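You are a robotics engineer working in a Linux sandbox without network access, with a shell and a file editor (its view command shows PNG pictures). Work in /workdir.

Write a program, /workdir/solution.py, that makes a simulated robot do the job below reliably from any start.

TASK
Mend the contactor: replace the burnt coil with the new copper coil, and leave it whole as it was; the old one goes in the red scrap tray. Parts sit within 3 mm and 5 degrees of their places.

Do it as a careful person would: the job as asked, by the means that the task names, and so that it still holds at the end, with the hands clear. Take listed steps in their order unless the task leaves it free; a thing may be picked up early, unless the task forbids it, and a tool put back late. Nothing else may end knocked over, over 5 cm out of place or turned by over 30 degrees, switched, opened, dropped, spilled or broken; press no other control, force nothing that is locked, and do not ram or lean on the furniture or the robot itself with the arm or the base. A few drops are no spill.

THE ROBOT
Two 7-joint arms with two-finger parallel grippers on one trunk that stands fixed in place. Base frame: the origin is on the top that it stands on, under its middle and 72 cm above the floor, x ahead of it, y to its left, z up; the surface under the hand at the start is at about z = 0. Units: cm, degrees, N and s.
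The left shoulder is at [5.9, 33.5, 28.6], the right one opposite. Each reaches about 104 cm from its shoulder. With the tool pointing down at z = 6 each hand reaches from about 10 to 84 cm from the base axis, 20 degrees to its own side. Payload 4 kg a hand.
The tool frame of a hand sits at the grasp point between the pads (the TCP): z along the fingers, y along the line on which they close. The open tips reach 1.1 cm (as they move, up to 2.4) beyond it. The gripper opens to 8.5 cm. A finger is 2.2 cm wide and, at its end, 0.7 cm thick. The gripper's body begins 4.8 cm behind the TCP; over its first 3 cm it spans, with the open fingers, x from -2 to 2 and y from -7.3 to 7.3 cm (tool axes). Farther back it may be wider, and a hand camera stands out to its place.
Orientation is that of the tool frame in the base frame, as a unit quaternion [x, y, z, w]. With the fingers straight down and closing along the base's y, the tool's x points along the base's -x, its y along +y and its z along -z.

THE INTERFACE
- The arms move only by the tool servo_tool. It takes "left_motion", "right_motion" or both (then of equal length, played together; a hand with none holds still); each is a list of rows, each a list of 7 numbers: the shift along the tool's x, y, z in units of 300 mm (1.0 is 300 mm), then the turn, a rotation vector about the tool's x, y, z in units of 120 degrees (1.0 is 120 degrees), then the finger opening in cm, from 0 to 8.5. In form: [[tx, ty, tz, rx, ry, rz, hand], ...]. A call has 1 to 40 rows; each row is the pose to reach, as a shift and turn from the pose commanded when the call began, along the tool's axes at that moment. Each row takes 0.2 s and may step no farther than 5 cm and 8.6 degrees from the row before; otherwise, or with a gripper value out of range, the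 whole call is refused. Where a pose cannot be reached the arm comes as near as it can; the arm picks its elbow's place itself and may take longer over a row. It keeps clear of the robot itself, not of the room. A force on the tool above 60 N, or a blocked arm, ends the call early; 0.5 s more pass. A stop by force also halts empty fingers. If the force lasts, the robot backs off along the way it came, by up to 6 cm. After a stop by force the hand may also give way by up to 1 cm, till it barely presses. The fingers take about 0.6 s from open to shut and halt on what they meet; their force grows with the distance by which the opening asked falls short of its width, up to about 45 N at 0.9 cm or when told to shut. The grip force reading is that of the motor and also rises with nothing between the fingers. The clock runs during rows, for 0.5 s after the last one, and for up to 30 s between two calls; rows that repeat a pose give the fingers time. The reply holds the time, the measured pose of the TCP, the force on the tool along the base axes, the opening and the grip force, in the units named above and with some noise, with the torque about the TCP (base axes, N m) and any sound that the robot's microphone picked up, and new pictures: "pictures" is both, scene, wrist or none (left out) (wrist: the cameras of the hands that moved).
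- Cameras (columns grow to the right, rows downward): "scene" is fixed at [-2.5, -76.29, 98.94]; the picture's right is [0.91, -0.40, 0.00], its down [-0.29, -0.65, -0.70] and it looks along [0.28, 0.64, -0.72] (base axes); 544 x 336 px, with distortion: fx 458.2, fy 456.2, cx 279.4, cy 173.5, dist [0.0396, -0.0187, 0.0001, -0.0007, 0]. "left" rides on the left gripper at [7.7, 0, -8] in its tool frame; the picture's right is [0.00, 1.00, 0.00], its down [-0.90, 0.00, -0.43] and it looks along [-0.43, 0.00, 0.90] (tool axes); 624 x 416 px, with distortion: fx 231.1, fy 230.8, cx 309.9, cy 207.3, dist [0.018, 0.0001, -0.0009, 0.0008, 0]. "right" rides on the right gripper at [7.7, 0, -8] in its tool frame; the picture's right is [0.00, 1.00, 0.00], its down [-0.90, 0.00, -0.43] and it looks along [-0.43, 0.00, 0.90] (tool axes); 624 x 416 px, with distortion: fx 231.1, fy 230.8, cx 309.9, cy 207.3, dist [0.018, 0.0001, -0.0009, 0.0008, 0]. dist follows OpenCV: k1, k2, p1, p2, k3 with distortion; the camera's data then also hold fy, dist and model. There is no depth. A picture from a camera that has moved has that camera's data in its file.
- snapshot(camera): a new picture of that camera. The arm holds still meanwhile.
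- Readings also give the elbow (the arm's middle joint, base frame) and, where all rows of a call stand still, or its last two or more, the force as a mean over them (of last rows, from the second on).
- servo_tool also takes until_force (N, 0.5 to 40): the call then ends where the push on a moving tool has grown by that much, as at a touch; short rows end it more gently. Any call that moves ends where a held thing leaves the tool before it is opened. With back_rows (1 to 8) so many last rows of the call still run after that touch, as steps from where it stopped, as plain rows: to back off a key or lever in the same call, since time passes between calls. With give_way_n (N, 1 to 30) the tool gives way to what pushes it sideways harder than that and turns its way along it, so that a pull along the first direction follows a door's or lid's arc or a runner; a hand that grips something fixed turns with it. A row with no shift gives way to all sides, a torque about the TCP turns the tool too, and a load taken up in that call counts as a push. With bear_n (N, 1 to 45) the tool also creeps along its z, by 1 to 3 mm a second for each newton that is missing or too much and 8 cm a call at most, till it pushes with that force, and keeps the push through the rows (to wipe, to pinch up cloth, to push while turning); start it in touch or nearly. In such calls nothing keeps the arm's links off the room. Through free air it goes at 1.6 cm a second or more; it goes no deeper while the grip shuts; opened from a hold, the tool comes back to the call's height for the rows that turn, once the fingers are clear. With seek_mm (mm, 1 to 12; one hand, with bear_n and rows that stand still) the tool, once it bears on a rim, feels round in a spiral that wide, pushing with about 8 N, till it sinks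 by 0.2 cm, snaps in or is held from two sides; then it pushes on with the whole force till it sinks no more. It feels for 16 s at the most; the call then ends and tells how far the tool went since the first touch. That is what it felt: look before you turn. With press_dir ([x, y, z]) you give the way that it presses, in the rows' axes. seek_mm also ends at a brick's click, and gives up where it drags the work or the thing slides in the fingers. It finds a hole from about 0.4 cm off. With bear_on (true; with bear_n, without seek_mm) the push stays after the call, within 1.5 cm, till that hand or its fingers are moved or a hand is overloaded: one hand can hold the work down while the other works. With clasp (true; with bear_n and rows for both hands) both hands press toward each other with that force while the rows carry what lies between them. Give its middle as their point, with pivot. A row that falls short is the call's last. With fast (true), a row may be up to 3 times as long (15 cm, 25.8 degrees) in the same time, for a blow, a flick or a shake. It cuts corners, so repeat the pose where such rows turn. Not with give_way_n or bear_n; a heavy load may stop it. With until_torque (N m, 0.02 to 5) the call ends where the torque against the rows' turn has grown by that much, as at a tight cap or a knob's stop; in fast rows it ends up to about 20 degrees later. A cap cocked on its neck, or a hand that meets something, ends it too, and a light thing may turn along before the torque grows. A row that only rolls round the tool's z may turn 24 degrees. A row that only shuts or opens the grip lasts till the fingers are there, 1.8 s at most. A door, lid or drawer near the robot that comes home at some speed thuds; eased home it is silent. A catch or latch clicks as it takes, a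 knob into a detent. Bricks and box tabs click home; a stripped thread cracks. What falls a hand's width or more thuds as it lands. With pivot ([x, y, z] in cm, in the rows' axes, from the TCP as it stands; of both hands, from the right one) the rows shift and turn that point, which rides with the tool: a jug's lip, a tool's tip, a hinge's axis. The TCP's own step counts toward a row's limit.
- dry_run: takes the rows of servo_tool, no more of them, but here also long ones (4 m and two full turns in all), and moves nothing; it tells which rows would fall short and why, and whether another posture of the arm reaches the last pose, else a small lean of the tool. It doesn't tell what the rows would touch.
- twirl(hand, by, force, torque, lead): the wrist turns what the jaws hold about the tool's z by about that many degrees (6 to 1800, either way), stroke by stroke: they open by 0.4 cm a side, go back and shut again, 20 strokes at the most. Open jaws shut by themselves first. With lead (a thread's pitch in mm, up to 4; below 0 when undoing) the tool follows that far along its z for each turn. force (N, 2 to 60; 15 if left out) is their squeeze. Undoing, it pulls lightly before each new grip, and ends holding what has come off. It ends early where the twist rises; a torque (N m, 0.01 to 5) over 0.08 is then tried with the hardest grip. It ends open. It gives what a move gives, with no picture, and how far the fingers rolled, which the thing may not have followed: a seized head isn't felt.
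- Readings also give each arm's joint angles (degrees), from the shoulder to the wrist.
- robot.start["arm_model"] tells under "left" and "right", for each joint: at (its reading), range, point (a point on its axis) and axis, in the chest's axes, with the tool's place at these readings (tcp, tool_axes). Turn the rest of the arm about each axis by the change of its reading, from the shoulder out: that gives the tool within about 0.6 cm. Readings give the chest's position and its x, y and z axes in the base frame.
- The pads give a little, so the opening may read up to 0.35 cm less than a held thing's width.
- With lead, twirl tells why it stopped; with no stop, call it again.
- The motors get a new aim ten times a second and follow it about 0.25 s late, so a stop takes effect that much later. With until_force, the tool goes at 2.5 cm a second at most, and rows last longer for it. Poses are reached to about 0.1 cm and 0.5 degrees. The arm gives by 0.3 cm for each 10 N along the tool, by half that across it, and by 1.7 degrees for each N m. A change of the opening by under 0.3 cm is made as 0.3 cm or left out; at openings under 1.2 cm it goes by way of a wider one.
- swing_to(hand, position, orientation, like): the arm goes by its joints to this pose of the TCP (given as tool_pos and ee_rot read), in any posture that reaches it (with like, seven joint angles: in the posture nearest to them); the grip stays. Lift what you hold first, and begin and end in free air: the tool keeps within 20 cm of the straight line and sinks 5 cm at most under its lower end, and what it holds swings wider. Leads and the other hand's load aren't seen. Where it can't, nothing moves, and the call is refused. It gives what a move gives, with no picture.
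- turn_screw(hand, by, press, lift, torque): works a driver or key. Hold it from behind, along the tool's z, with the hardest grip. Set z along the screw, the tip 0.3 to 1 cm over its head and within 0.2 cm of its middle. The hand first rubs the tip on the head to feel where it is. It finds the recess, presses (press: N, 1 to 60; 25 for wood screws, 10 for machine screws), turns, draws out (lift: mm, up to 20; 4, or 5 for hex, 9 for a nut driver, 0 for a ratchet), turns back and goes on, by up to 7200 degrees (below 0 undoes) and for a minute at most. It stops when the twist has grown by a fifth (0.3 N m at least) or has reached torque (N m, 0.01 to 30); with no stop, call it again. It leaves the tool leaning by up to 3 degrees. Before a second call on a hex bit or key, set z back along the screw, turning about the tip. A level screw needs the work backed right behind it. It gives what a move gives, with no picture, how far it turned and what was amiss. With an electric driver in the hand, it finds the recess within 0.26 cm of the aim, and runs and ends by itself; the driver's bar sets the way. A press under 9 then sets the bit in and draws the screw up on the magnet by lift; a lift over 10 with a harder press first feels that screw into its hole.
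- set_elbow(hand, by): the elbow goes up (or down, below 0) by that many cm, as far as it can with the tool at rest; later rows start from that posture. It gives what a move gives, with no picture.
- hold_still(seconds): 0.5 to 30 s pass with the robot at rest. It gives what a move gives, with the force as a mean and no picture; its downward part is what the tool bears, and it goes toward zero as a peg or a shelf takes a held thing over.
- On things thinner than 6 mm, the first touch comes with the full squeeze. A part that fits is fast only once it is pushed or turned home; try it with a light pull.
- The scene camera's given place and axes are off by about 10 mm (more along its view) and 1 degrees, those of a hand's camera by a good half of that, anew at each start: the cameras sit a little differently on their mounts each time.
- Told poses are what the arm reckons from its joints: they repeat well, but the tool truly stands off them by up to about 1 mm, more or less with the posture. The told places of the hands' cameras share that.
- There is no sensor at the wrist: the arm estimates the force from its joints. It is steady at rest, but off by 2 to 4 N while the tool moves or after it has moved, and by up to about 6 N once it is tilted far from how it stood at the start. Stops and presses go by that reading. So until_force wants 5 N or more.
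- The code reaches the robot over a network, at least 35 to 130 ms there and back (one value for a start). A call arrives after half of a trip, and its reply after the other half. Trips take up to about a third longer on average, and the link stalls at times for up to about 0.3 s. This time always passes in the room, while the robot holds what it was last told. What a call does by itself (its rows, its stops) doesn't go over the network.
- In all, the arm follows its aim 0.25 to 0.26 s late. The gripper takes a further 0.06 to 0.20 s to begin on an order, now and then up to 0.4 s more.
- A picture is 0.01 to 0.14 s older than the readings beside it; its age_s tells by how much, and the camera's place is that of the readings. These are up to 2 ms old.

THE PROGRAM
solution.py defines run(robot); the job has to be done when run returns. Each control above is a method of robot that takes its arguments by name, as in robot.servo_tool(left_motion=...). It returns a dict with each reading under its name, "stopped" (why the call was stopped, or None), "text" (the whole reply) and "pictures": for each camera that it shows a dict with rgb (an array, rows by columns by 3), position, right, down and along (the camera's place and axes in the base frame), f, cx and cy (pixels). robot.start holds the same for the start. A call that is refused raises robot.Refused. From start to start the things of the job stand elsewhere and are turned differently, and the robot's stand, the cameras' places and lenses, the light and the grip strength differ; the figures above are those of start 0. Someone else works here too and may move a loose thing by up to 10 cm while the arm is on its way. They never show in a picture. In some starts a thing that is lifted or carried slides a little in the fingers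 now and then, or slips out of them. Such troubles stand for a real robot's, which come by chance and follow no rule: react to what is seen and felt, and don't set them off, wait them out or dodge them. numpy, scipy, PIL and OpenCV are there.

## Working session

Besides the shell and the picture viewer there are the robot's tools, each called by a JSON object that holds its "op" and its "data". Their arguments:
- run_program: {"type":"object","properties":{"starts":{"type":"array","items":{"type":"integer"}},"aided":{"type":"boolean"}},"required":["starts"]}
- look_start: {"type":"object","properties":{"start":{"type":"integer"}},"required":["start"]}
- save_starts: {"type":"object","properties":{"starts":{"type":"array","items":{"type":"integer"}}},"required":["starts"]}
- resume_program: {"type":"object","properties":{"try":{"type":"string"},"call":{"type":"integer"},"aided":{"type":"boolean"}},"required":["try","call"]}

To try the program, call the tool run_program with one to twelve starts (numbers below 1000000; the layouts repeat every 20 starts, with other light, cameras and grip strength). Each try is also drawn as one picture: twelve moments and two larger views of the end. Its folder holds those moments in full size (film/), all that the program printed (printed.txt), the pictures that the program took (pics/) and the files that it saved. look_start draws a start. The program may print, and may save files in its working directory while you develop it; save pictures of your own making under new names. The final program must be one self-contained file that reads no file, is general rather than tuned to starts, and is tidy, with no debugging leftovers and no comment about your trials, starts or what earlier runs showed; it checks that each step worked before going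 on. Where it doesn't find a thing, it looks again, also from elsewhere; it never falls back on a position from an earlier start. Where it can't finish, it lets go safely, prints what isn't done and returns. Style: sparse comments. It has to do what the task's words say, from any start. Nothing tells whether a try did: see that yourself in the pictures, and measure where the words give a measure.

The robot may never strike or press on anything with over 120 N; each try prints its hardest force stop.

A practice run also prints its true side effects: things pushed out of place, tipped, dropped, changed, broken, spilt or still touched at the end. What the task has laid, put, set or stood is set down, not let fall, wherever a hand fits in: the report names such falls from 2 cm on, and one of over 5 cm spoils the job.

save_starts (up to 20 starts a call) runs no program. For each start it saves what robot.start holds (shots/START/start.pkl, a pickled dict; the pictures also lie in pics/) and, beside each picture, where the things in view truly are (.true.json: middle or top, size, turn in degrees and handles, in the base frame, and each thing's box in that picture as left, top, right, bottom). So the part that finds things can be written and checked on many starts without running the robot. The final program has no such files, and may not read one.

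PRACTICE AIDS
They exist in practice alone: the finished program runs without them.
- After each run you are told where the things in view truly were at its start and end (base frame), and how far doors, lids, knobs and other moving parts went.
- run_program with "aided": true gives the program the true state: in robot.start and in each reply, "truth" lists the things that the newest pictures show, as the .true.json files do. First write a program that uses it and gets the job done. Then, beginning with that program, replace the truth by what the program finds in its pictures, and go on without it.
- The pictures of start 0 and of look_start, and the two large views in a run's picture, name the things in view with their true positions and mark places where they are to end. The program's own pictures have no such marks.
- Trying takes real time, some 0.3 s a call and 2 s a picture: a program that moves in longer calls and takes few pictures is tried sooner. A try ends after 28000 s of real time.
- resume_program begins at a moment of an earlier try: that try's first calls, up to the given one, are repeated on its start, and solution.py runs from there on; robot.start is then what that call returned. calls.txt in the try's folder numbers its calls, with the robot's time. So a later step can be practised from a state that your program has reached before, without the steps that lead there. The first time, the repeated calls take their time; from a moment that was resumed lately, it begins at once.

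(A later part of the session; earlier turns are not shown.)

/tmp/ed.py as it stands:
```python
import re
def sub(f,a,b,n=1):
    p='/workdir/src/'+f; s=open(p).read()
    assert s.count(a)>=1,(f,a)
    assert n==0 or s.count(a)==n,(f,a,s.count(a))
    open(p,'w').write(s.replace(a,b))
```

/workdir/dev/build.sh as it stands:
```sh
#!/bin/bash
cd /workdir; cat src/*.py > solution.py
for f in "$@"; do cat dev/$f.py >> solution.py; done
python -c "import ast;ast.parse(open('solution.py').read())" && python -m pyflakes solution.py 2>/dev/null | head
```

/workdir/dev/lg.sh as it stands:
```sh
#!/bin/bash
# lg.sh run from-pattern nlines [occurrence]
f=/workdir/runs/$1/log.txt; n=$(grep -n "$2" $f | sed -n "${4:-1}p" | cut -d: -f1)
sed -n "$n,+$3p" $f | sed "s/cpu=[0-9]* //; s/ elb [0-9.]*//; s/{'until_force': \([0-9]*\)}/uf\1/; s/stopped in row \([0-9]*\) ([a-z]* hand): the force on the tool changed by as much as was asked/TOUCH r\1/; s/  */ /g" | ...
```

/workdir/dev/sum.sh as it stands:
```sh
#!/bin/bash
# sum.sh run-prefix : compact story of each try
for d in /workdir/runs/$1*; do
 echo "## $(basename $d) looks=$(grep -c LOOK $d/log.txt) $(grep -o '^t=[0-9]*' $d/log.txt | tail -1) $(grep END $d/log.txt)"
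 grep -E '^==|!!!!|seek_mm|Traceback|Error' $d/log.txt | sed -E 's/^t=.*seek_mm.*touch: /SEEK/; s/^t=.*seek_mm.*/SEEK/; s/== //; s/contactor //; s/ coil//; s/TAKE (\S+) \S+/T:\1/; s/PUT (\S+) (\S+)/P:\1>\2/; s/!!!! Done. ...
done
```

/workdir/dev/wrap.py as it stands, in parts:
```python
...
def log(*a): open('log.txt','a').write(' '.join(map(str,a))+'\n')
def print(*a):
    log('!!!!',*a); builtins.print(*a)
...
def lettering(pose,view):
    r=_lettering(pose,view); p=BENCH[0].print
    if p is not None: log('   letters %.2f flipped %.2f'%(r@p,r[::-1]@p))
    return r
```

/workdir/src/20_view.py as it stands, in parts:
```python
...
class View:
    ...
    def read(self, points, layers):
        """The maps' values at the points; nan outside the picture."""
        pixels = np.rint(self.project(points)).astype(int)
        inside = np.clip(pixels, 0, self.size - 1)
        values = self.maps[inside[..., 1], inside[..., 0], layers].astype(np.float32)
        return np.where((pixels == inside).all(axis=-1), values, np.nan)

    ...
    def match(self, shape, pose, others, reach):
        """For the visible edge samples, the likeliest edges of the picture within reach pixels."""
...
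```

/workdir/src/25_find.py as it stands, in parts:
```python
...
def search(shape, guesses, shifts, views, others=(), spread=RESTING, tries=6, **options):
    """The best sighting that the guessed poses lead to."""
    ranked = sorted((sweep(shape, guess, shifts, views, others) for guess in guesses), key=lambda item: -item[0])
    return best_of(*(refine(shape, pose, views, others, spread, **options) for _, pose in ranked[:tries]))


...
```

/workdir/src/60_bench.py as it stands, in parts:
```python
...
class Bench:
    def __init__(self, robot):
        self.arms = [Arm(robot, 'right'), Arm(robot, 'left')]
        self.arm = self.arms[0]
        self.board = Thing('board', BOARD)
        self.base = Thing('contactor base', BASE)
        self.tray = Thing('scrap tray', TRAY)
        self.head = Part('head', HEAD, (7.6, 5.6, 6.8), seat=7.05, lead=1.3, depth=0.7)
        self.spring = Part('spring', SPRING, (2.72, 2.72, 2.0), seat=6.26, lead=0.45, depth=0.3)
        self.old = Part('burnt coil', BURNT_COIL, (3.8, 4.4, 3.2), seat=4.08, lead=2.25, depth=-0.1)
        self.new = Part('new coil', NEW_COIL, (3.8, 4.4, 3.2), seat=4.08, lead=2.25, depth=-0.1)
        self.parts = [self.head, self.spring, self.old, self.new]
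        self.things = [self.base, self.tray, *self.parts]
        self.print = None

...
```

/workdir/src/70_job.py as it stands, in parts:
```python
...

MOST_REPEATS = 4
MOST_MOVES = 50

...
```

```bash
cd /workdir; f=runs/025_start318/log.txt; n=$(grep -n "== TAKE new" $f | head -1 | cut -d: -f1); sed -n "$n,\$p" $f | grep -v -E "identify|LOOK|letters|swing  p.*gap 8.5" | sed "s/cpu=[0-9]* //; s/ elb [0-9.]*//; s/{'until_force': \([0-9]*\)}/uf\1/; s/err \[[^]]*\]//; s/  */ /g" | grep -E "==|!!!!|TRUTH new|hold|load|gap [0-4]\.|found" | cut -c1-200 | head -90
```

```text
== TAKE new coil seat
 hold new coil left 4.4 True 6.2 [-18.7 0. 0. ]
t=307 l servo p [27.16 18.93 4.84] ypr [-18.8 -0.2 0. ] F [2.4, -0.3, 2.1] gap 4.39 
 TRUTH new copper coil [27.1, 18.9, 2.5] -109.0 0
t=310 l servo uf10 p [27.15 18.95 7.43] ypr [-18.8 -0.2 0. ] F [0.2, 1.1, -2.1] gap 4.39 
 TRUTH new copper coil [27.1, 18.9, 5.1] -109.0 0
== PUT new coil seat
t=312 l servo p [27.14 18.89 12.84] ypr [-18.8 -0.2 0. ] F [0.7, 1.5, 1.4] gap 4.39 
 TRUTH new copper coil [27.0, 18.9, 10.5] -109.0 0
 load new coil e0.79 c0.75 L1004 slid e0.84 c0.77 L1000 ok True askew False in hand [-0.03 -0.1 2.38] [-0.01 0.01 0. ] [27.14 18.79 10.46] ypr [161.2 0.2 -0.1] d [ 0.14 -0.11 -0.04]
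t=314 l swing p [29.44 9.02 13.12] ypr [-9.2 1.4 -0.1] F [0.9, -0.3, -0.4] gap 0.0 ['heard: thud', 'stopped (left hand): the held thing left the tool; the commanded pose is now the measured one']
 TRUTH new copper coil [29.0, 10.5, 2.5] -100.0 0
!!!! Setback: the new coil slipped out of the fingers.
t=316 l hold_ p [29.4 9.21 13.12] ypr [-9.3 1.4 -0.1] err F [-0.7, 0.1, 0.9] gap 0.0 
== REVIEW
== FIND new coil
 found new coil [29. 10.48 2.5 ] ypr [169.4 -0. 0. ] d [-0. -0.02 0. ]
== TAKE new coil seat
 hold new coil left 3.8 False 5.6 [79.4 0. 0. ]
t=411 l servo p [29.03 10.56 4.13] ypr [79.3 0.2 0.1] F [1.7, 0.7, -0.4] gap 3.76 
 TRUTH new copper coil [29.0, 10.6, 2.5] -101.0 0
t=413 l servo uf10 p [29.01 10.54 6.69] ypr [79.3 0.2 -0. ] F [-0.2, 0.9, -0.4] gap 3.76 
 TRUTH new copper coil [29.0, 10.6, 5.1] -101.0 0
== PUT new coil seat
t=415 l servo p [29.01 10.61 9.21] ypr [79.3 0.2 -0. ] F [-0.9, -0.3, -1.4] gap 3.76 
 TRUTH new copper coil [29.0, 10.6, 7.6] -101.0 0
 load new coil e0.77 c0.70 L1019 slid e0.77 c0.70 L1019 ok True askew False in hand [-0.01 0.03 1.65] [ 0. -0. 0.] [28.99 10.62 7.56] ypr [169.3 0. 0.2] d [-0.01 0.02 -0.04]
t=420 l swing p [25.68 12.82 9.2 ] ypr [ 0.1 -0.1 -0.1] F [0.3, -0.4, -1.8] gap 3.76 
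 TRUTH new copper coil [25.7, 12.8, 7.6] -180.0 1
 load new coil e0.74 c0.71 L1012 slid e0.79 c0.71 L1012 ok True askew False in hand [-0.14 -0.08 1.68] [-0. 0. -0.] [25.82 12.73 7.53] ypr [90.1 0.1 -0.1] d [ 0.12 -0.07 -0.07]
t=423 l servo uf8 p [25.57 12.94 5.07] ypr [ 0.1 -0.1 -0.1] F [0.7, 0.1, -0.1] gap 3.76 
 TRUTH new copper coil [25.6, 12.9, 3.4] -180.0 1
t=425 l servo uf6 p [25.55 12.91 4.13] ypr [ 0.1 0. -0.1] F [-0.3, 1.7, 0.5] gap 3.76 ["stopped in row 6 (left hand): the force on the tool changed by as much as was asked; the commanded pose now lies
 TRUTH new copper coil [25.6, 12.9, 2.5] -180.0 0
 TRUTH new copper coil [25.7, 12.9, 2.5] -180.0 0
== TAKE new coil seat
 hold new coil left 4.4 True 6.2 [89.9 0. 0. ]
t=445 l servo p [25.73 12.89 4.88] ypr [90. 0. 0.] F [1.4, -0.5, 0.5] gap 4.36 
t=448 l servo uf10 p [25.7 12.94 7.44] ypr [90. 0. 0.] F [1.1, -1.5, -0.2] gap 4.36 
 TRUTH new copper coil [25.6, 12.9, 5.1] -180.0 0
== PUT new coil seat
t=449 l servo p [25.67 12.93 12.91] ypr [90. 0.1 -0.1] F [0.4, -0.4, 0.5] gap 2.12 ['stopped in row 4 (left hand): the held thing left the tool; the commanded pose is now the measured one']
 TRUTH new copper coil [25.5, 13.4, 2.5] -180.0 0
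!!!! Setback: the new coil slipped out of the fingers.
t=451 l hold_ p [25.66 12.93 12.89] ypr [90. 0.1 -0.1] err F [0.3, -0.2, 0.5] gap 0.0 
== REVIEW
== FIND new coil
 found new coil [25.52 13.38 2.5 ] ypr [90. 0. -0.] d [ 0.02 -0.02 0. ]
== TAKE new coil seat
 hold new coil left 4.4 True 6.2 [-90. -0. 0.]
t=547 l servo p [25.52 13.27 4.86] ypr [-89.8 0.1 0.2] F [0.0, 0.1, 3.3] gap 4.36 
t=549 l servo uf10 p [25.54 13.31 7.36] ypr [-89.8 0.1 0.2] F [2.2, 1.8, -2.0] gap 1.72 ['stopped in row 10 (left hand): the held thing left the tool; the commanded pose is now the measured one']
 TRUTH new copper coil [26.0, 13.3, 2.5] -174.0 0
!!!! Setback: the new coil slipped out of the fingers.
t=551 l hold_ p [25.5 13.3 7.37] ypr [-89.8 0.1 0.2] err F [0.5, 1.1, -1.8] gap 0.0 
== REVIEW
== FIND new coil
 found new coil [26.01 13.25 2.5 ] ypr [96.2 0. -0. ] d [ 0.01 -0.05 0. ]
== TAKE new coil seat
 hold new coil left 4.4 True 6.2 [-83.8 -0. 0. ]
t=632 l servo p [25.95 13.17 4.85] ypr [-83.8 -0. 0.3] F [1.5, 2.7, 0.9] gap 4.39 
 TRUTH new copper coil [25.9, 13.3, 2.5] -174.0 0
t=634 l servo uf10 p [26.02 13.16 6.88] ypr [-83.8 -0.2 -0.3] F [-0.5, -0.8, 1.3] gap 2.79 ['stopped in row 8 (left hand): the held thing left the tool; the commanded pose is now the measured one']
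 TRUTH new copper coil [26.1, 13.2, 2.5] -173.0 0
!!!! Setback: the new coil slipped out of the fingers.
t=636 l hold_ p [26.02 13.15 6.87] ypr [-83.8 -0.2 -0.3] err F [-0.4, -0.6, 1.3] gap 0.0 
== REVIEW
== FIND new coil
 found new coil [26.08 13.16 2.5 ] ypr [97. 0. -0.] d [-0.02 -0.04 0. ]
== TAKE new coil seat
 hold new coil left 4.4 True 6.2 [-83. -0. 0.]
t=716 l servo p [26.07 13.09 4.84] ypr [-83.1 0.1 0.1] F [0.7, 1.6, 0.0] gap 4.36 
 TRUTH new copper coil [26.0, 13.2, 2.5] -173.0 0
t=719 l servo uf10 p [26.07 13.04 7.42] ypr [-83.1 -0. 0.2] F [-1.0, 0.1, -0.8] gap 4.36 
 TRUTH new copper coil [26.0, 13.2, 5.1] -173.0 0
== PUT new coil seat
t=721 l servo p [25.99 13.06 12.89] ypr [-83.1 -0. 0.2] F [0.9, 0.4, -0.2] gap 4.36 
 TRUTH new copper coil [25.9, 13.2, 10.6] -173.0 0
 load new coil e0.77 c0.75 L1010 slid e0.79 c0.76 L1010 ok True askew False in hand [-0.05 -0.05 2.38] [-0.01 -0. 0.01] [25.95 13. 10.51] ypr [96.9 0. -0.2] d [ 0.05 -0.2 -0.09]
t=726 l swing p [30.36 -0.06 12.85] ypr [-0.5 0.5 0.1] F [0.1, 0.4, -1.1] gap 4.36 
 TRUTH new copper coil [30.2, -0.1, 10.5] -90.0 1
 load new coil e0.80 c0.67 L1013 slid e0.82 c0.67 L1013 ok True askew False in hand [ 0.11 -0.1 2.33] [-0.02 0.01 0. ] [30.23 -0.16 10.52] ypr [179.5 -0.5 -0.1] d [ 0.03 -0.06 0.02]
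t=728 l servo uf8 p [30.51 0.04 10.16] ypr [-0.5 0.5 0.1] F [1.9, -0.8, -0.4] gap 4.36 
 TRUTH new copper coil [30.3, 0.0, 7.8] -90.0 1
 load new coil e0.81 c0.67 L1010 slid e0.83 c0.67 L1009 ok True askew False in hand [ 0.12 -0.12 2.33] [-0.03 0.03 0.01] [30.37 -0.08 7.83] ypr [179.5 -0.5 -0.1] d [ 0.07 -0.08 0.03]
t=729 l servo p [30.54 0.01 9.89] ypr [-0.5 0.5 0.1] F [1.8, 1.6, 1.0] gap 4.36 
 TRUTH new copper coil [30.3, 0.0, 7.6] -90.0 1
t=733 l servo uf6 p [30.55 0.07 7.36] ypr [-0.5 0.5 0.1] F [0.5, 0.0, 1.3] gap 4.36 ["stopped in row 16 (left hand): the force on the tool changed by as much as was asked; the commanded pose now lies 
 TRUTH new copper coil [30.3, 0.0, 5.0] -90.0 1
 TRUTH new copper coil [30.3, 0.0, 5.0] -90.0 0
```

```bash
cd /workdir; cat > dev/slips.py <<'E'
import glob,re,sys,collections
C=collections.Counter()
for d in sorted(sum((glob.glob('runs/%s_*'%p) for p in sys.argv[1:]),[])):
    try: L=open(d+'/log.txt').read().split('\n')
    except: continue
    out=[];first=None
    for l in L:
        m=re.match(r'== TAKE (.*) \S+$',l)
        if m: part=m[1]; C['take',part]+=1; first=None
        m=re.search(r'load (.*?) e\d.*in hand \[(.*?)\] \[(.*?)\]',l)
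        if m:
            p=[float(x) for x in m[2].split()]; r=max(abs(float(x)) for x in m[3].split())
            if 'ok False' in l: out.append('slide:%s z%.1f x%.1f r%.0f'%(m[1],p[2],p[0],r)); C['slide',m[1]]+=1
        m=re.search(r'the (.*) slipped out',l)
        if m: out.append('DROP:'+m[1]); C['drop',m[1]]+=1
    if out: print(d[5:],out)
for k in sorted(C): print(k,C[k])
E
python3 dev/slips.py 016 017 018 019 020 021 024 025; ls runs | cut -c1-3 | uniq -c | tr '\n' ' '
```

```text
018_start100 ['DROP:new coil', 'DROP:spring']
018_start103 ['slide:spring z3.1 x-0.7 r7', 'slide:spring z2.3 x-0.1 r0']
018_start104 ['slide:spring z3.2 x-1.1 r15', 'slide:spring z3.1 x-0.9 r16']
018_start105 ['DROP:new coil', 'DROP:new coil']
018_start106 ['DROP:spring', 'DROP:burnt coil']
018_start110 ['slide:head z2.7 x0.0 r0']
018_start111 ['DROP:burnt coil']
018_start112 ['DROP:spring']
018_start113 ['DROP:new coil', 'DROP:new coil', 'slide:new coil z3.1 x0.7 r1']
024_start300 ['DROP:burnt coil']
024_start302 ['DROP:burnt coil']
024_start305 ['DROP:head']
024_start308 ['slide:head z2.0 x0.0 r1', 'DROP:new coil']
025_start14 ['slide:head z2.9 x-0.0 r0', 'slide:head z3.8 x-0.0 r1']
025_start207 ['DROP:head', 'DROP:new coil']
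025_start216 ['DROP:new coil']
025_start318 ['DROP:head', 'DROP:new coil', 'DROP:new coil', 'DROP:new coil', 'DROP:new coil']
('drop', 'burnt coil') 4
('drop', 'head') 3
('drop', 'new coil') 12
('drop', 'spring') 3
('slide', 'head') 4
('slide', 'new coil') 1
('slide', 'spring') 4
('take', 'burnt coil') 44
('take', 'head') 89
('take', 'new coil') 69
('take', 'spring') 91
      1 011       1 012       1 013       1 014       1 015       2 016       4 017      12 018       4 022       4 023      12 024      12 025 
```

```bash
cd /workdir; cat > /tmp/e.py <<'E'
exec(open('/tmp/ed.py').read())
sub('60_bench.py',"lead=2.25, depth=-0.1)","lead=2.25, depth=0.18)",2)
sub('70_job.py',"MOST_REPEATS = 4\nMOST_MOVES = 50","MOST_REPEATS = 7\nMOST_MOVES = 70")
sub('60_bench.py',"self.print","self.pattern",0)
E
python3 /tmp/e.py; sed -i 's/BENCH\[0\].print/BENCH[0].pattern/' dev/wrap.py; grep -n "\.print\b" -r src dev/*.py | head; dev/build.sh wrap; awk 'length>120{print FILENAME": "FNR": "length}' src/*.py; python3 -m pyflakes solution.py 2>&1 | head
```

```text
dev/a2.py:7:    if any(k in t for k in('LOST','MOVED','REFUSED')): builtins.print(t[:300])
dev/e5.py:13:    builtins.print(' '.join('%.2f:%.0f'%o for o in out),KNOWN['contactor base']['centre'])
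dev/lib2.py:7:    if any(k in t for k in('LOST','MOVED','REFUSED')): builtins.print(t[:300])
dev/wrap.py:11:    log('!!!!',*a); builtins.print(*a)
src/60_bench.py: 34: 123
src/60_bench.py: 115: 122
src/60_bench.py: 267: 121
src/60_bench.py: 318: 124
python3.13: No module named pyflakes
```

{"op": "run_program", "data": {"starts": [318,319,320,321,322,323,324,325], "aided": true}}

```text
start 318: the program ran to its end; ended at 512 s after 287 calls; force stops 0; side effects: none; picture: runs/026_start318/film.png
truly, at the start (base frame, cm): new copper coil middle [27.1, 19.0, 2.5], turned -109.0 degrees; contactor head middle [30.3, 0.0, 8.0], turned -90.0 degrees; red scrap tray top [32.8, -25.0, 1.3], turned -90.0 degrees; contactor leaflet middle [56.8, -3.0, 13.3], turned -92.0 degrees; red scrap tray middle [32.8, -25.0, 2.0], turned -90.0 degrees; contactor base middle [30.3, 0.0, 3.3], turned -90.0 degrees; repair kit board middle [30.8, 0.0, 0.5], turned -90.0 degrees
truly, at the end (base frame, cm): contactor head middle [30.3, 0.0, 8.0], turned -90.0 degrees; burnt coil middle [32.8, -25.1, 2.9], turned -90.0 degrees; red scrap tray top [32.8, -25.0, 1.3], turned -90.0 degrees; red scrap tray middle [32.8, -25.0, 2.0], turned -90.0 degrees
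Setback: the head slipped out of the fingers.
Setback: the spring slipped out of the fingers.
Done: the new coil is in, the contactor is closed and the burnt coil is in the scrap tray.

start 319: the program ran to its end; ended at 337 s after 188 calls; force stops 0; side effects: none; picture: runs/026_start319/film.png
truly, at the start (base frame, cm): new copper coil middle [30.1, 28.3, 2.5], turned 111.0 degrees; contactor head middle [25.3, 5.0, 8.0], turned -90.0 degrees; red scrap tray top [27.8, -20.0, 1.3], turned -90.0 degrees; contactor leaflet middle [52.6, 12.2, 13.3], turned -89.0 degrees; red scrap tray middle [27.8, -20.0, 2.0], turned -90.0 degrees; contactor base middle [25.3, 5.0, 3.3], turned -90.0 degrees; repair kit board middle [25.8, 5.0, 0.5], turned -90.0 degrees
truly, at the end (base frame, cm): contactor head middle [25.3, 5.0, 8.0], turned -90.0 degrees; burnt coil middle [27.8, -19.9, 2.9], turned -90.0 degrees; red scrap tray top [27.8, -20.0, 1.3], turned -90.0 degrees; red scrap tray middle [27.8, -20.0, 2.0], turned -90.0 degrees
Done: the new coil is in, the contactor is closed and the burnt coil is in the scrap tray.

start 320: the program ran to its end; ended at 466 s after 270 calls; force stops 0; side effects: none; picture: runs/026_start320/film.png
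truly, at the start (base frame, cm): new copper coil middle [34.7, 23.2, 2.5], turned 24.0 degrees; contactor head middle [35.3, 0.0, 8.0], turned -90.0 degrees; red scrap tray top [37.8, -25.0, 1.3], turned -90.0 degrees; contactor leaflet middle [62.1, -0.6, 13.3], turned -87.0 degrees; red scrap tray middle [37.8, -25.0, 2.0], turned -90.0 degrees; contactor base middle [35.3, 0.0, 3.3], turned -90.0 degrees; repair kit board middle [35.8, 0.0, 0.5], turned -90.0 degrees
truly, at the end (base frame, cm): contactor head middle [35.3, 0.0, 8.0], turned -90.0 degrees; burnt coil middle [37.9, -25.1, 2.9], turned -90.0 degrees; red scrap tray top [37.8, -25.0, 1.3], turned -90.0 degrees; red scrap tray middle [37.8, -25.0, 2.0], turned -90.0 degrees
Setback: the head is not where it was.
Done: the new coil is in, the contactor is closed and the burnt coil is in the scrap tray.

start 321: the program ran to its end; ended at 496 s after 285 calls; force stops 0; side effects: none; picture: runs/026_start321/film.png
truly, at the start (base frame, cm): new copper coil middle [27.4, 18.3, 2.5], turned -145.0 degrees; contactor head middle [35.3, 5.0, 8.0], turned -90.0 degrees; red scrap tray top [37.8, -20.0, 1.3], turned -90.0 degrees; red scrap tray middle [37.8, -20.0, 2.0], turned -90.0 degrees; contactor leaflet middle [62.3, 9.9, 13.3], turned -88.0 degrees; contactor base middle [35.3, 5.0, 3.3], turned -90.0 degrees; repair kit board middle [35.8, 5.0, 0.5], turned -90.0 degrees
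truly, at the end (base frame, cm): contactor head middle [35.3, 5.0, 8.0], turned -90.0 degrees; burnt coil middle [37.8, -19.9, 2.9], turned -90.0 degrees; red scrap tray top [37.8, -20.0, 1.3], turned -90.0 degrees
Setback: the new coil slipped out of the fingers.
Setback: the new coil slipped out of the fingers.
Done: the new coil is in, the contactor is closed and the burnt coil is in the scrap tray.

start 322: the program ran to its end; ended at 451 s after 241 calls; force stops 0; side effects: none; picture: runs/026_start322/film.png
truly, at the start (base frame, cm): new copper coil middle [22.5, 25.9, 2.5], turned 122.0 degrees; contactor head middle [25.3, 0.0, 8.0], turned -90.0 degrees; red scrap tray top [27.8, -25.0, 1.3], turned -90.0 degrees; red scrap tray middle [27.8, -25.0, 2.0], turned -90.0 degrees; contactor base middle [25.3, 0.0, 3.3], turned -90.0 degrees; contactor leaflet middle [51.4, 3.7, 13.3], turned -91.0 degrees; repair kit board middle [25.8, 0.0, 0.5], turned -90.0 degrees
truly, at the end (base frame, cm): return spring middle [25.3, 0.0, 7.2], turned -84.0 degrees; contactor head middle [25.3, 0.0, 8.0], turned -90.0 degrees; burnt coil middle [27.8, -25.0, 2.9], turned -90.0 degrees; red scrap tray top [27.8, -25.0, 1.3], turned -90.0 degrees; red scrap tray middle [27.8, -25.0, 2.0], turned -90.0 degrees
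Setback: the head slipped out of the fingers.
Done: the new coil is in, the contactor is closed and the burnt coil is in the scrap tray.

start 323: the program ran to its end; ended at 420 s after 240 calls; force stops 0; side effects: none; picture: runs/026_start323/film.png
truly, at the start (base frame, cm): new copper coil middle [27.2, 18.5, 2.5], turned -50.0 degrees; contactor head middle [30.3, 5.0, 8.0], turned -90.0 degrees; red scrap tray top [32.8, -20.0, 1.3], turned -90.0 degrees; contactor leaflet middle [57.3, -2.4, 13.3], turned -90.0 degrees; red scrap tray middle [32.8, -20.0, 2.0], turned -90.0 degrees; contactor base middle [30.3, 5.0, 3.3], turned -90.0 degrees; repair kit board middle [30.8, 5.0, 0.5], turned -90.0 degrees
truly, at the end (base frame, cm): contactor head middle [30.3, 5.0, 8.0], turned -90.0 degrees; burnt coil middle [32.8, -20.3, 2.9], turned -75.0 degrees; red scrap tray top [32.8, -20.3, 1.3], turned -89.0 degrees; red scrap tray middle [32.8, -20.3, 2.0], turned -89.0 degrees
Setback: the head slipped out of the fingers.
Done: the new coil is in, the contactor is closed and the burnt coil is in the scrap tray.

start 324: the program ran to its end; ended at 339 s after 187 calls; force stops 0; side effects: none; picture: runs/026_start324/film.png
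truly, at the start (base frame, cm): new copper coil middle [29.6, 17.5, 2.5], turned -7.0 degrees; contactor head middle [30.3, 5.0, 8.0], turned -90.0 degrees; red scrap tray top [32.8, -20.0, 1.3], turned -90.0 degrees; contactor leaflet middle [56.6, 2.2, 13.3], turned -93.0 degrees; red scrap tray middle [32.8, -20.0, 2.0], turned -90.0 degrees; contactor base middle [30.3, 5.0, 3.3], turned -90.0 degrees; repair kit board middle [30.8, 5.0, 0.5], turned -90.0 degrees; spares board middle [37.2, -20.0, 70.5], turned -90.0 degrees; links middle [38.0, -12.2, 71.7], turned 0.0 degrees; fuses middle [38.0, -20.0, 71.7], turned 0.0 degrees
truly, at the end (base frame, cm): contactor head middle [30.3, 5.0, 8.0], turned -90.0 degrees; burnt coil middle [32.8, -20.0, 2.9], turned -90.0 degrees; red scrap tray top [32.8, -20.0, 1.3], turned -90.0 degrees; red scrap tray middle [32.8, -20.0, 2.0], turned -90.0 degrees
Done: the new coil is in, the contactor is closed and the burnt coil is in the scrap tray.

start 325: the program ran to its end; ended at 480 s after 256 calls; force stops 0; side effects: none; picture: runs/026_start325/film.png
truly, at the start (base frame, cm): new copper coil middle [35.0, 25.0, 2.5], turned -61.0 degrees; contactor head middle [35.3, 10.0, 8.0], turned -90.0 degrees; red scrap tray top [37.8, -15.0, 1.3], turned -90.0 degrees; red scrap tray middle [37.8, -15.0, 2.0], turned -90.0 degrees; contactor leaflet middle [60.6, 4.1, 13.3], turned -90.0 degrees; contactor base middle [35.3, 10.0, 3.3], turned -90.0 degrees; repair kit board middle [35.8, 10.0, 0.5], turned -90.0 degrees; blue strap link middle [55.0, 28.5, 71.5], turned -90.0 degrees
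truly, at the end (base frame, cm): contactor head middle [35.3, 10.0, 8.0], turned -90.0 degrees; burnt coil middle [37.8, -15.0, 2.9], turned -90.0 degrees; red scrap tray top [37.8, -15.0, 1.3], turned -90.0 degrees
Setback: the new coil slipped out of the fingers.
Done: the new coil is in, the contactor is closed and the burnt coil is in the scrap tray.
```

```bash
cd /workdir; dev/sum.sh 026 | cut -c1-420; python3 dev/slips.py 026 | head -8; dev/lg.sh 026_start323 "== TAKE burnt" 48 | grep -v -E "LOOK|identify"
```

```text
## 026_start318 looks=68 t=512 END cpu 56
FIND scrap tray FIND new T:head PULL head P:head>aside !!!! Setback: the head slipped out of the fingers. REVIEW FIND head T:head PULL head P:head>aside T:spring P:spring>aside !!!! Setback: the spring slipped out of the fingers. REVIEW FIND spring T:burnt P:burnt>scrap T:new P:new>seat T:spring P:spring>seat T:head P:head>seat REVIEW DONE 

## 026_start319 looks=46 t=337 END cpu 38
FIND scrap tray FIND new T:head PULL head P:head>aside T:spring P:spring>aside T:burnt P:burnt>scrap T:new P:new>seat T:spring P:spring>seat T:head P:head>seat REVIEW DONE 

## 026_start320 looks=62 t=466 END cpu 53
FIND scrap tray FIND new T:head PULL head P:head>aside T:spring P:spring>aside T:burnt P:burnt>scrap T:new P:new>seat T:spring P:spring>seat T:head !!!! Setback: the head is not where it was. REVIEW FIND head T:head P:head>seat REVIEW DONE 

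## 026_start321 looks=70 t=496 END cpu 58
FIND scrap tray FIND new T:head PULL head P:head>aside T:spring P:spring>aside T:burnt P:burnt>scrap T:new !!!! Setback: the new slipped out of the fingers. REVIEW FIND new T:new P:new>seat !!!! Setback: the new slipped out of the fingers. REVIEW FIND new T:new P:new>seat T:spring P:spring>seat T:head P:head>seat REVIEW DONE 

## 026_start322 looks=58 t=451 END cpu 65
FIND scrap tray FIND new T:head PULL head P:head>aside !!!! Setback: the head slipped out of the fingers. REVIEW FIND head T:head P:head>aside T:spring P:spring>aside T:burnt P:burnt>scrap T:new P:new>seat T:spring P:spring>seat T:head P:head>seat REVIEW DONE 

## 026_start323 looks=61 t=420 END cpu 50
FIND scrap tray FIND new T:head PULL head P:head>aside P:head>aside !!!! Setback: the head slipped out of the fingers. REVIEW FIND head T:spring P:spring>aside T:burnt P:burnt>scrap T:new P:new>seat T:spring P:spring>seat T:head P:head>seat P:head>aside T:head P:head>seat REVIEW DONE 

## 026_start324 looks=46 t=339 END cpu 37
FIND scrap tray FIND new T:head PULL head P:head>aside T:spring P:spring>aside T:burnt P:burnt>scrap T:new P:new>seat T:spring P:spring>seat T:head P:head>seat REVIEW DONE 

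## 026_start325 looks=66 t=480 END cpu 76
FIND scrap tray FIND new T:head PULL head P:head>aside T:spring P:spring>aside T:burnt P:burnt>scrap T:new P:new>seat !!!! Setback: the new slipped out of the fingers. REVIEW FIND new T:new P:new>seat T:new P:new>seat T:spring P:spring>seat T:head P:head>seat REVIEW DONE 

026_start318 ['DROP:head', 'DROP:spring']
026_start321 ['DROP:new coil', 'DROP:new coil']
026_start322 ['DROP:head']
026_start323 ['slide:head z2.1 x0.0 r1', 'DROP:head', 'slide:head z3.1 x0.0 r1']
026_start325 ['DROP:new coil']
('drop', 'head') 3
('drop', 'new coil') 3
('drop', 'spring') 1
== TAKE burnt coil scrap
 hold burnt coil left 4.4 True 6.2 [-0. 0.4 -0.1]
t=235 l swing p [30.35 4.79 13.57] ypr [0.2 0.3 0. ] err [ 0.02 -0.04 0.02] F [1.0, 1.2, -1.8] gap 4.59 
t=237 l servo p [30.35 4.8 13.57] ypr [0.2 0.3 0. ] err [ 0.02 -0.03 0.02] F [0.9, 1.1, -1.8] gap 6.2 
 confirm burnt coil True e0.76 c0.90 L517 [30.26 4.85 4.98] ypr [ 0.6 0.4 -0.1] d [-0.04 -0.15 -0.02]
t=238 l servo p [30.35 4.8 13.57] ypr [0.7 0.3 0. ] err [ 0.03 -0.06 0.02] F [1.0, 1.1, -2.0] gap 6.2 
t=241 l servo uf10 p [30.22 4.86 7.05] ypr [0.6 0.3 0. ] err [-0.06 0.01 -0. ] F [-1.0, 0.0, 0.4] gap 6.2 
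 confirm burnt coil True e0.78 c0.87 L731 [30.33 4.85 4.98] ypr [-0. 0.4 -0.1] d [ 0.03 -0.15 -0.02]
t=242 l servo p [30.33 4.81 7.06] ypr [ 0.1 0.3 -0.1] err [-0.01 -0.05 0.01] F [-1.2, 0.3, 0.5] gap 6.2 
t=244 l servo p [30.32 4.96 7.1 ] ypr [0.2 0.3 0.1] err [-0.02 0.1 0.05] F [-0.5, 1.8, 0.6] gap 4.36 
t=247 l servo uf10 p [30.33 4.87 9.56] ypr [ 0.1 0.5 -0.1] err [-0.01 0.01 -0.04] F [-1.0, 0.5, -3.1] gap 4.36 
 TRUTH burnt coil [30.3, 4.9, 7.5] -90.0 0
== PUT burnt coil scrap
t=249 l servo p [30.36 4.86 15.08] ypr [ 0.2 0.5 -0.1] err [0.02 0. 0.06] F [-0.4, -0.9, -1.3] gap 4.36 
 TRUTH burnt coil [30.3, 4.9, 13.0] -90.0 0
 TRUTH burnt coil [30.3, 4.8, 13.0] -90.0 0
 load burnt coil e0.65 c0.94 L876 slid e0.71 c0.94 L876 ok True askew False in hand [ 0.01 -0.09 2.1 ] [-0.01 -0. -0. ] [30.33 4.77 12.98] ypr [ 0.2 0.5 -0.1] d [ 0.03 -0.03 -0.02]
t=252 l swing p [ 32.5 -17.99 14.98] ypr [13.6 -0. 0.3] err [-0.03 -0.04 -0.04] F [-0.5, 1.7, -1.1] gap 4.36 
 TRUTH burnt coil [32.5, -18.0, 12.9] -76.0 0
t=253 l swing p [ 32.67 -20.27 14.97] ypr [14.9 -0.2 0.1] err [-0.08 -0.04 -0.05] F [-0.5, 1.8, -1.3] gap 4.36 
 TRUTH burnt coil [32.7, -20.3, 12.9] -75.0 1
 load burnt coil e0.72 c0.85 L876 slid e0.72 c0.85 L876 ok True askew False in hand [ 0.01 -0.1 2.1 ] [-0. -0. -0.01] [ 32.69 -20.36 12.87] ypr [15. -0.2 0.1] d [-0.01 -0.06 -0.03]
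 confirm scrap tray True e0.98 c0.98 L346 [ 32.75 -20.21 0.9 ] ypr [-179.7 0. 0. ] d [-0.05 -0.11 -1.1 ]
t=258 l servo uf8 p [ 32.74 -20.12 5.74] ypr [14.9 -0.2 -0. ] err [ 0. -0. -0.06] F [-0.6, 0.0, 1.6] gap 4.36 
 TRUTH burnt coil [32.8, -20.1, 3.7] -75.0 1
t=260 l servo uf6 p [ 32.73 -20.16 4.99] ypr [14.9 -0.2 0.1] err [-0.01 -0.04 1.49] F [-0.4, -0.1, 1.4] gap 4.36 ["TOUCH r7; the commanded pose now lies on the row's line, as far along as th
 TRUTH burnt coil [32.8, -20.2, 2.9] -75.0 1
t=261 l servo p [ 32.73 -20.16 4.99] ypr [14.9 -0.1 0.1] err [0. 0. 0.] F [-0.6, -0.3, 0.9] gap 6.27 
 TRUTH burnt coil [32.8, -20.2, 2.9] -75.0 0
t=264 l servo uf15 p [ 32.71 -20.09 11.47] ypr [14.9 -0.2 0.1] err [ 0. 0.09 -0.02] F [0.3, 0.8, -1.5] gap 6.27 
 confirm burnt coil True e0.77 c0.77 L648 [ 32.7 -20.26 2.9 ] ypr [15.1 0. -0. ] d [-0.1 -0.06 -0. ]
 inspect burnt coil e0.77 c0.77 L590 [ 32.72 -20.26 2.83] [15.1 0.8 -0. ]
== TAKE new coil seat
 hold new coil left 4.4 True 6.2 [40.1 0. 0. ]
t=268 l swing p [31.09 -8.83 11.37] ypr [22.3 0. 0. ] err [0.02 0.01 0. ] F [-0.2, -1.2, -0.6] gap 6.27 
t=270 l swing p [27.15 18.41 11.09] ypr [39.8 -0.2 -0.1] err [0.01 0.04 0.02] F [-0.6, 0.1, 0.1] gap 6.27 
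t=271 l servo p [27.17 18.37 11.1 ] ypr [39.8 -0.3 0. ] err [ 0.03 -0. 0.03] F [-0.5, 0.1, 0.1] gap 6.27 
 confirm new coil True e0.83 c0.82 L643 [27.13 18.4 2.5 ] ypr [39.9 0. 0. ] d [-0.07 -0.1 -0. ]
t=272 l servo p [27.17 18.37 11.09] ypr [39.8 -0.3 0. ] err [ 0.04 -0.03 0.02] F [-0.6, 0.1, 0.1] gap 6.27 
t=276 l servo uf10 p [27.12 18.39 4.57] ypr [39.8 -0.3 0. ] err [-0.01 -0.01 -0. ] F [-1.6, 0.7, 0.6] gap 6.27 
 confirm new coil True e0.87 c0.76 L914 [27.19 18.42 2.5 ] ypr [39.9 0. 0. ] d [-0.01 -0.08 -0. ]
t=277 l servo p [27.13 18.4 4.57] ypr [39.8 -0.3 0. ] err [-0.06 -0.02 -0. ] F [-1.5, 0.8, 0.6] gap 6.27 
```

```bash
cd /workdir; grep -n -E "TRUTH (red|contactor head)|==|!!!!" runs/026_start323/log.txt | head -30 | cut -c1-120; dev/lg.sh 026_start323 "== PUT head" 30 | grep -v -E "LOOK|identify|letters"
```

```text
2:      TRUTH contactor head [30.3, 5.0, 8.0] -90.0 0
3:      TRUTH red scrap tray [32.8, -20.0, 2.0] -90.0 0
48:== FIND scrap tray
56:== FIND new coil
67:== TAKE head aside
81:== PULL head
90:      TRUTH contactor head [30.3, 4.9, 10.5] -90.0 2
99:== PUT head aside
101:      TRUTH contactor head [30.3, 5.0, 14.1] -90.0 2
105:== PUT head aside
107:      TRUTH contactor head [30.3, 5.0, 14.8] -90.0 2
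111:      TRUTH contactor head [28.2, -10.2, 4.3] -100.0 0
112:      TRUTH red scrap tray [32.8, -20.1, 2.0] -90.0 0
113:!!!! Setback: the head slipped out of the fingers.
117:== REVIEW
123:== FIND head
168:== TAKE spring aside
183:== PUT spring aside
201:== TAKE burnt coil scrap
215:== PUT burnt coil scrap
238:== TAKE new coil seat
254:== PUT new coil seat
278:== TAKE spring seat
292:== PUT spring seat
318:== TAKE head seat
332:      TRUTH contactor head [28.2, -10.3, 4.3] -100.0 0
334:      TRUTH red scrap tray [32.8, -20.3, 2.0] -90.0 0
336:      TRUTH contactor head [28.2, -10.4, 4.3] -100.0 0
337:      TRUTH red scrap tray [32.8, -20.3, 2.0] -89.0 0
338:== PUT head seat
== PUT head aside
t=145 l servo p [30.3 4.93 16.2 ] ypr [0. 0.3 0.1] err [ 0.06 -0.1 0.04] F [-0.2, -0.2, -3.8] gap 5.64 
 TRUTH contactor head [30.3, 5.0, 14.1] -90.0 2
 TRUTH burnt coil [30.3, 5.0, 5.0] -90.0 0
 load head e0.24 c0.70 L1008 slid e0.78 c0.80 L955 ok False askew False in hand [ 0.03 -0.11 2.09] [-1.26 -0.18 0.16] [30.26 4.82 14.11] ypr [-0.2 0.2 1.4] d [-0.04 -0.18 0.01]
== PUT head aside
t=147 l servo p [30.28 4.94 16.88] ypr [0. 0.3 0.1] err [ 0.04 -0.09 -0.02] F [-0.1, 0.6, -3.5] gap 5.64 
 TRUTH contactor head [30.3, 5.0, 14.8] -90.0 2
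 load head e0.77 c0.80 L955 slid e0.78 c0.80 L955 ok True askew False in hand [ 0.04 -0.11 2.08] [-1.26 -0.18 0.16] [30.23 4.83 14.8 ] ypr [-0.2 0.2 1.4] d [-0.07 -0.17 0. ]
t=149 l swing p [29.85 -7.85 16.94] ypr [ 0.1 0.1 -1.1] err [ 0.06 -0.07 0.04] F [-0.2, -0.1, -2.1] gap 0.0 ['stopped (left hand): the held thing left the tool; the commanded pose is now the
 TRUTH contactor head [28.2, -10.2, 4.3] -100.0 0
 TRUTH red scrap tray [32.8, -20.1, 2.0] -90.0 0
!!!! Setback: the head slipped out of the fingers.
t=151 l hold_ p [29.83 -7.86 16.97] ypr [ 0.1 0.1 -1.1] err F [-0.2, 0.0, -2.0] gap 0.0 
t=152 l servo p [29.83 -7.86 16.96] ypr [ 0.1 0.1 -1.1] err [-0.02 -0.01 0.02] F [-0.3, 0.1, -2.0] gap 7.42 
t=156 l servo uf15 p [29.82 -7.75 23.45] ypr [ 0.1 0.1 -1.1] err [-0.04 -0.03 0.01] F [-1.0, 1.1, -2.0] gap 7.42 
== REVIEW
t=158 l swing p [30.16 4.91 16.96] ypr [ 0. 0. -0.1] err [ 0. 0.04 -0.04] F [-1.2, -0.1, -0.7] gap 7.42 
t=159 l servo p [30.12 4.87 11.9 ] ypr [0. 0.1 0. ] err [-0.04 -0. 0. ] F [-1.5, 0.4, 0.9] gap 7.42 
 TRUTH return spring [30.3, 5.0, 7.2] -90.0 0
 confirm contactor base True e0.90 c0.72 L950 [30.26 4.87 0.9 ] ypr [ 0.2 0.4 -0.1] d [-0.04 -0.13 -2.4 ]
== FIND head
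t=161 l servo p [30.15 4.88 17.01] ypr [0. 0. 0.] err [-0.01 0.01 0.01] F [-0.7, 1.3, -1.1] gap 7.42 
t=163 l swing p [29.76 -8.04 18.98] ypr [0. 0.1 0.1] err [-0.05 -0.04 -0.02] F [-0.1, -0.8, -1.4] gap 7.42 
t=166 l swing p [29.81 -7.98 19.01] ypr [59.8 -0.1 0.2] err [0. 0.02 0.01] F [0.5, -1.9, -0.5] gap 7.42 
```

View /workdir/runs/026_start323/film.png

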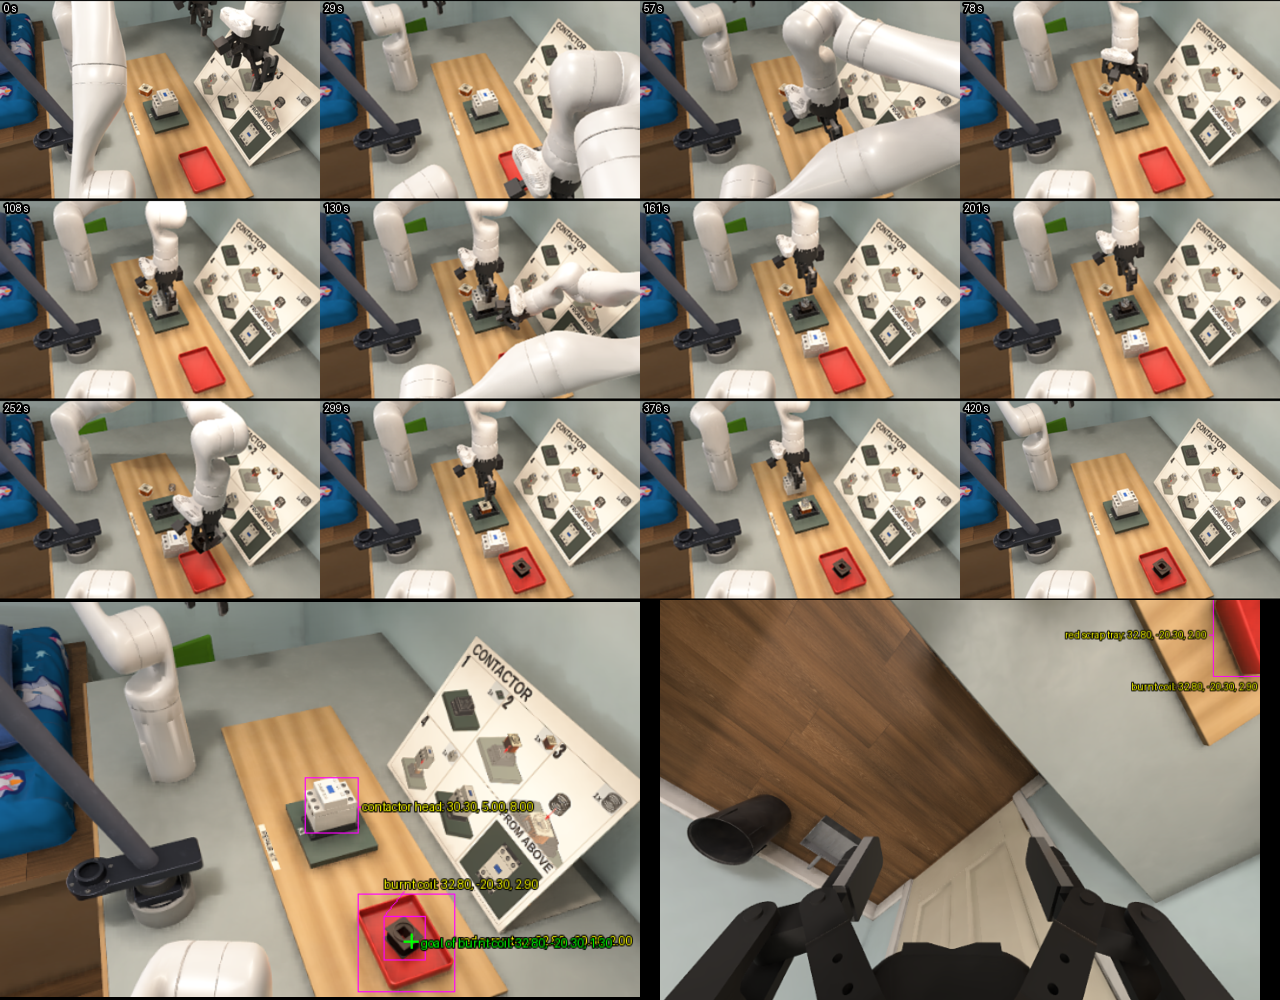

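```bash
cd /workdir; for d in runs/01[6-9]* runs/02*; do [ -f $d/log.txt ] && grep -q "burnt coil slipped" $d/log.txt && { echo "## $d"; grep -B4 "burnt coil slipped" $d/log.txt | grep -E "TRUTH burnt|left the tool" | sed 's/ypr.*gap/gap/' | cut -c1-110; grep -m1 "TRUTH red" $d/log.txt; W=300 dev/sum.sh ${d#runs/} | tail -2 | grep -o "T:burnt.*" | cut -c1-200; }; done; cat dev/drop.py
```

```text
## runs/018_start106
      TRUTH burnt coil [25.4, -5.0, 5.0] -90.0 0
t=250 cpu=32 l servo {'until_force': 10} p [25.33 -5.08  9.93] gap 3.27 elb 49.61 ['stopped in row 10 (left ha
      TRUTH burnt coil [25.3, -5.0, 5.0] -90.0 0
      TRUTH red scrap tray [27.8, -30.0, 2.0] -90.0 0
T:burnt !!!! Setback: the burnt slipped out of the fingers. REVIEW FIND burnt !!!! Setback: the left hand did not get to where it was sent. REVIEW FI
## runs/018_start111
t=207 cpu=26 l servo {'until_force': 10} p [35.48 15.08  9.22] gap 1.56 elb 48.61 ['stopped in row 7 (left han
      TRUTH burnt coil [35.3, 15.1, 5.0] -91.0 0
      TRUTH red scrap tray [37.8, -10.0, 2.0] -90.0 0
T:burnt !!!! Setback: the burnt slipped out of the fingers. REVIEW FIND burnt !!!! Stopped: the burnt is not to be found. !!!! Not done: the burnt is not in the scrap tray. !!!! Not done: the new is n
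## runs/024_start300
      TRUTH burnt coil [35.3, 0.1, 7.5] -90.0 0
t=193 cpu=22 l servo  p [35.51  0.16 15.34] gap 1.56 elb 51.9 ['stopped in row 4 (left hand): the held thing l
      TRUTH burnt coil [35.5, 1.2, 6.4] -90.0 38
      TRUTH red scrap tray [37.8, -25.0, 2.0] -90.0 0
T:burnt P:burnt>scrap !!!! Setback: the burnt slipped out of the fingers. REVIEW FIND burnt T:burnt P:burnt>scrap T:new P:new>seat T:spring P:spring>seat T:head P:head>seat REVIEW DONE 
## runs/024_start302
      TRUTH burnt coil [25.3, 0.0, 7.5] -90.0 0
t=181 cpu=22 l servo  p [25.2  -0.   13.36] gap 0.95 elb 51.4 ['stopped in row 3 (left hand): the held thing l
      TRUTH burnt coil [25.2, 1.2, 6.3] -90.0 38
      TRUTH red scrap tray [27.8, -25.0, 2.0] -90.0 0
T:burnt P:burnt>scrap !!!! Setback: the burnt slipped out of the fingers. REVIEW FIND burnt T:burnt P:burnt>scrap T:new P:new>seat T:spring P:spring>seat T:head P:head>seat REVIEW DONE 

MAXLOOK=230
_put2=Repair.put; DROPS=collections.Counter(); RNG=[None]
def put2(s,part,goals):
    b=s.bench; arm=b.arm
    if RNG[0] is None: RNG[0]=np.random.default_rng(int(abs(b.base.pose.p[0]*1e4+b.base.pose.p[1]*1e3)))
    rng=RNG[0]
    if not DROPS[part.name] and goals[0].kind in('seat','scrap'):
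        DROPS[part.name]+=1
        for _ in range(300):
            p=b.base.pose([rng.uniform(-6,7),rng.uniform(-13,20),rng.uniform(7,12)+(part is b.head)*1])
            tool=pointing_down(p,rng.uniform(-180,180),rng.choice([-1,1])*rng.uniform(45,65))
            if arm.model.posture(tool) is not None and arm.model.posture(tool.at_height(22)) is not None and b.roomy(arm,tool) and b.clear(gripper(8.5,whole=True),tool,1,part): break
        log('== DROP',part.name,tool.p)
        b.go(arm,tool); arm.load=None; arm.move(opening=8.5,hold=3); part.lose()
        raise Setback('test drop '+part.name)
    return _put2(s,part,goals)
Repair.put=put2
```

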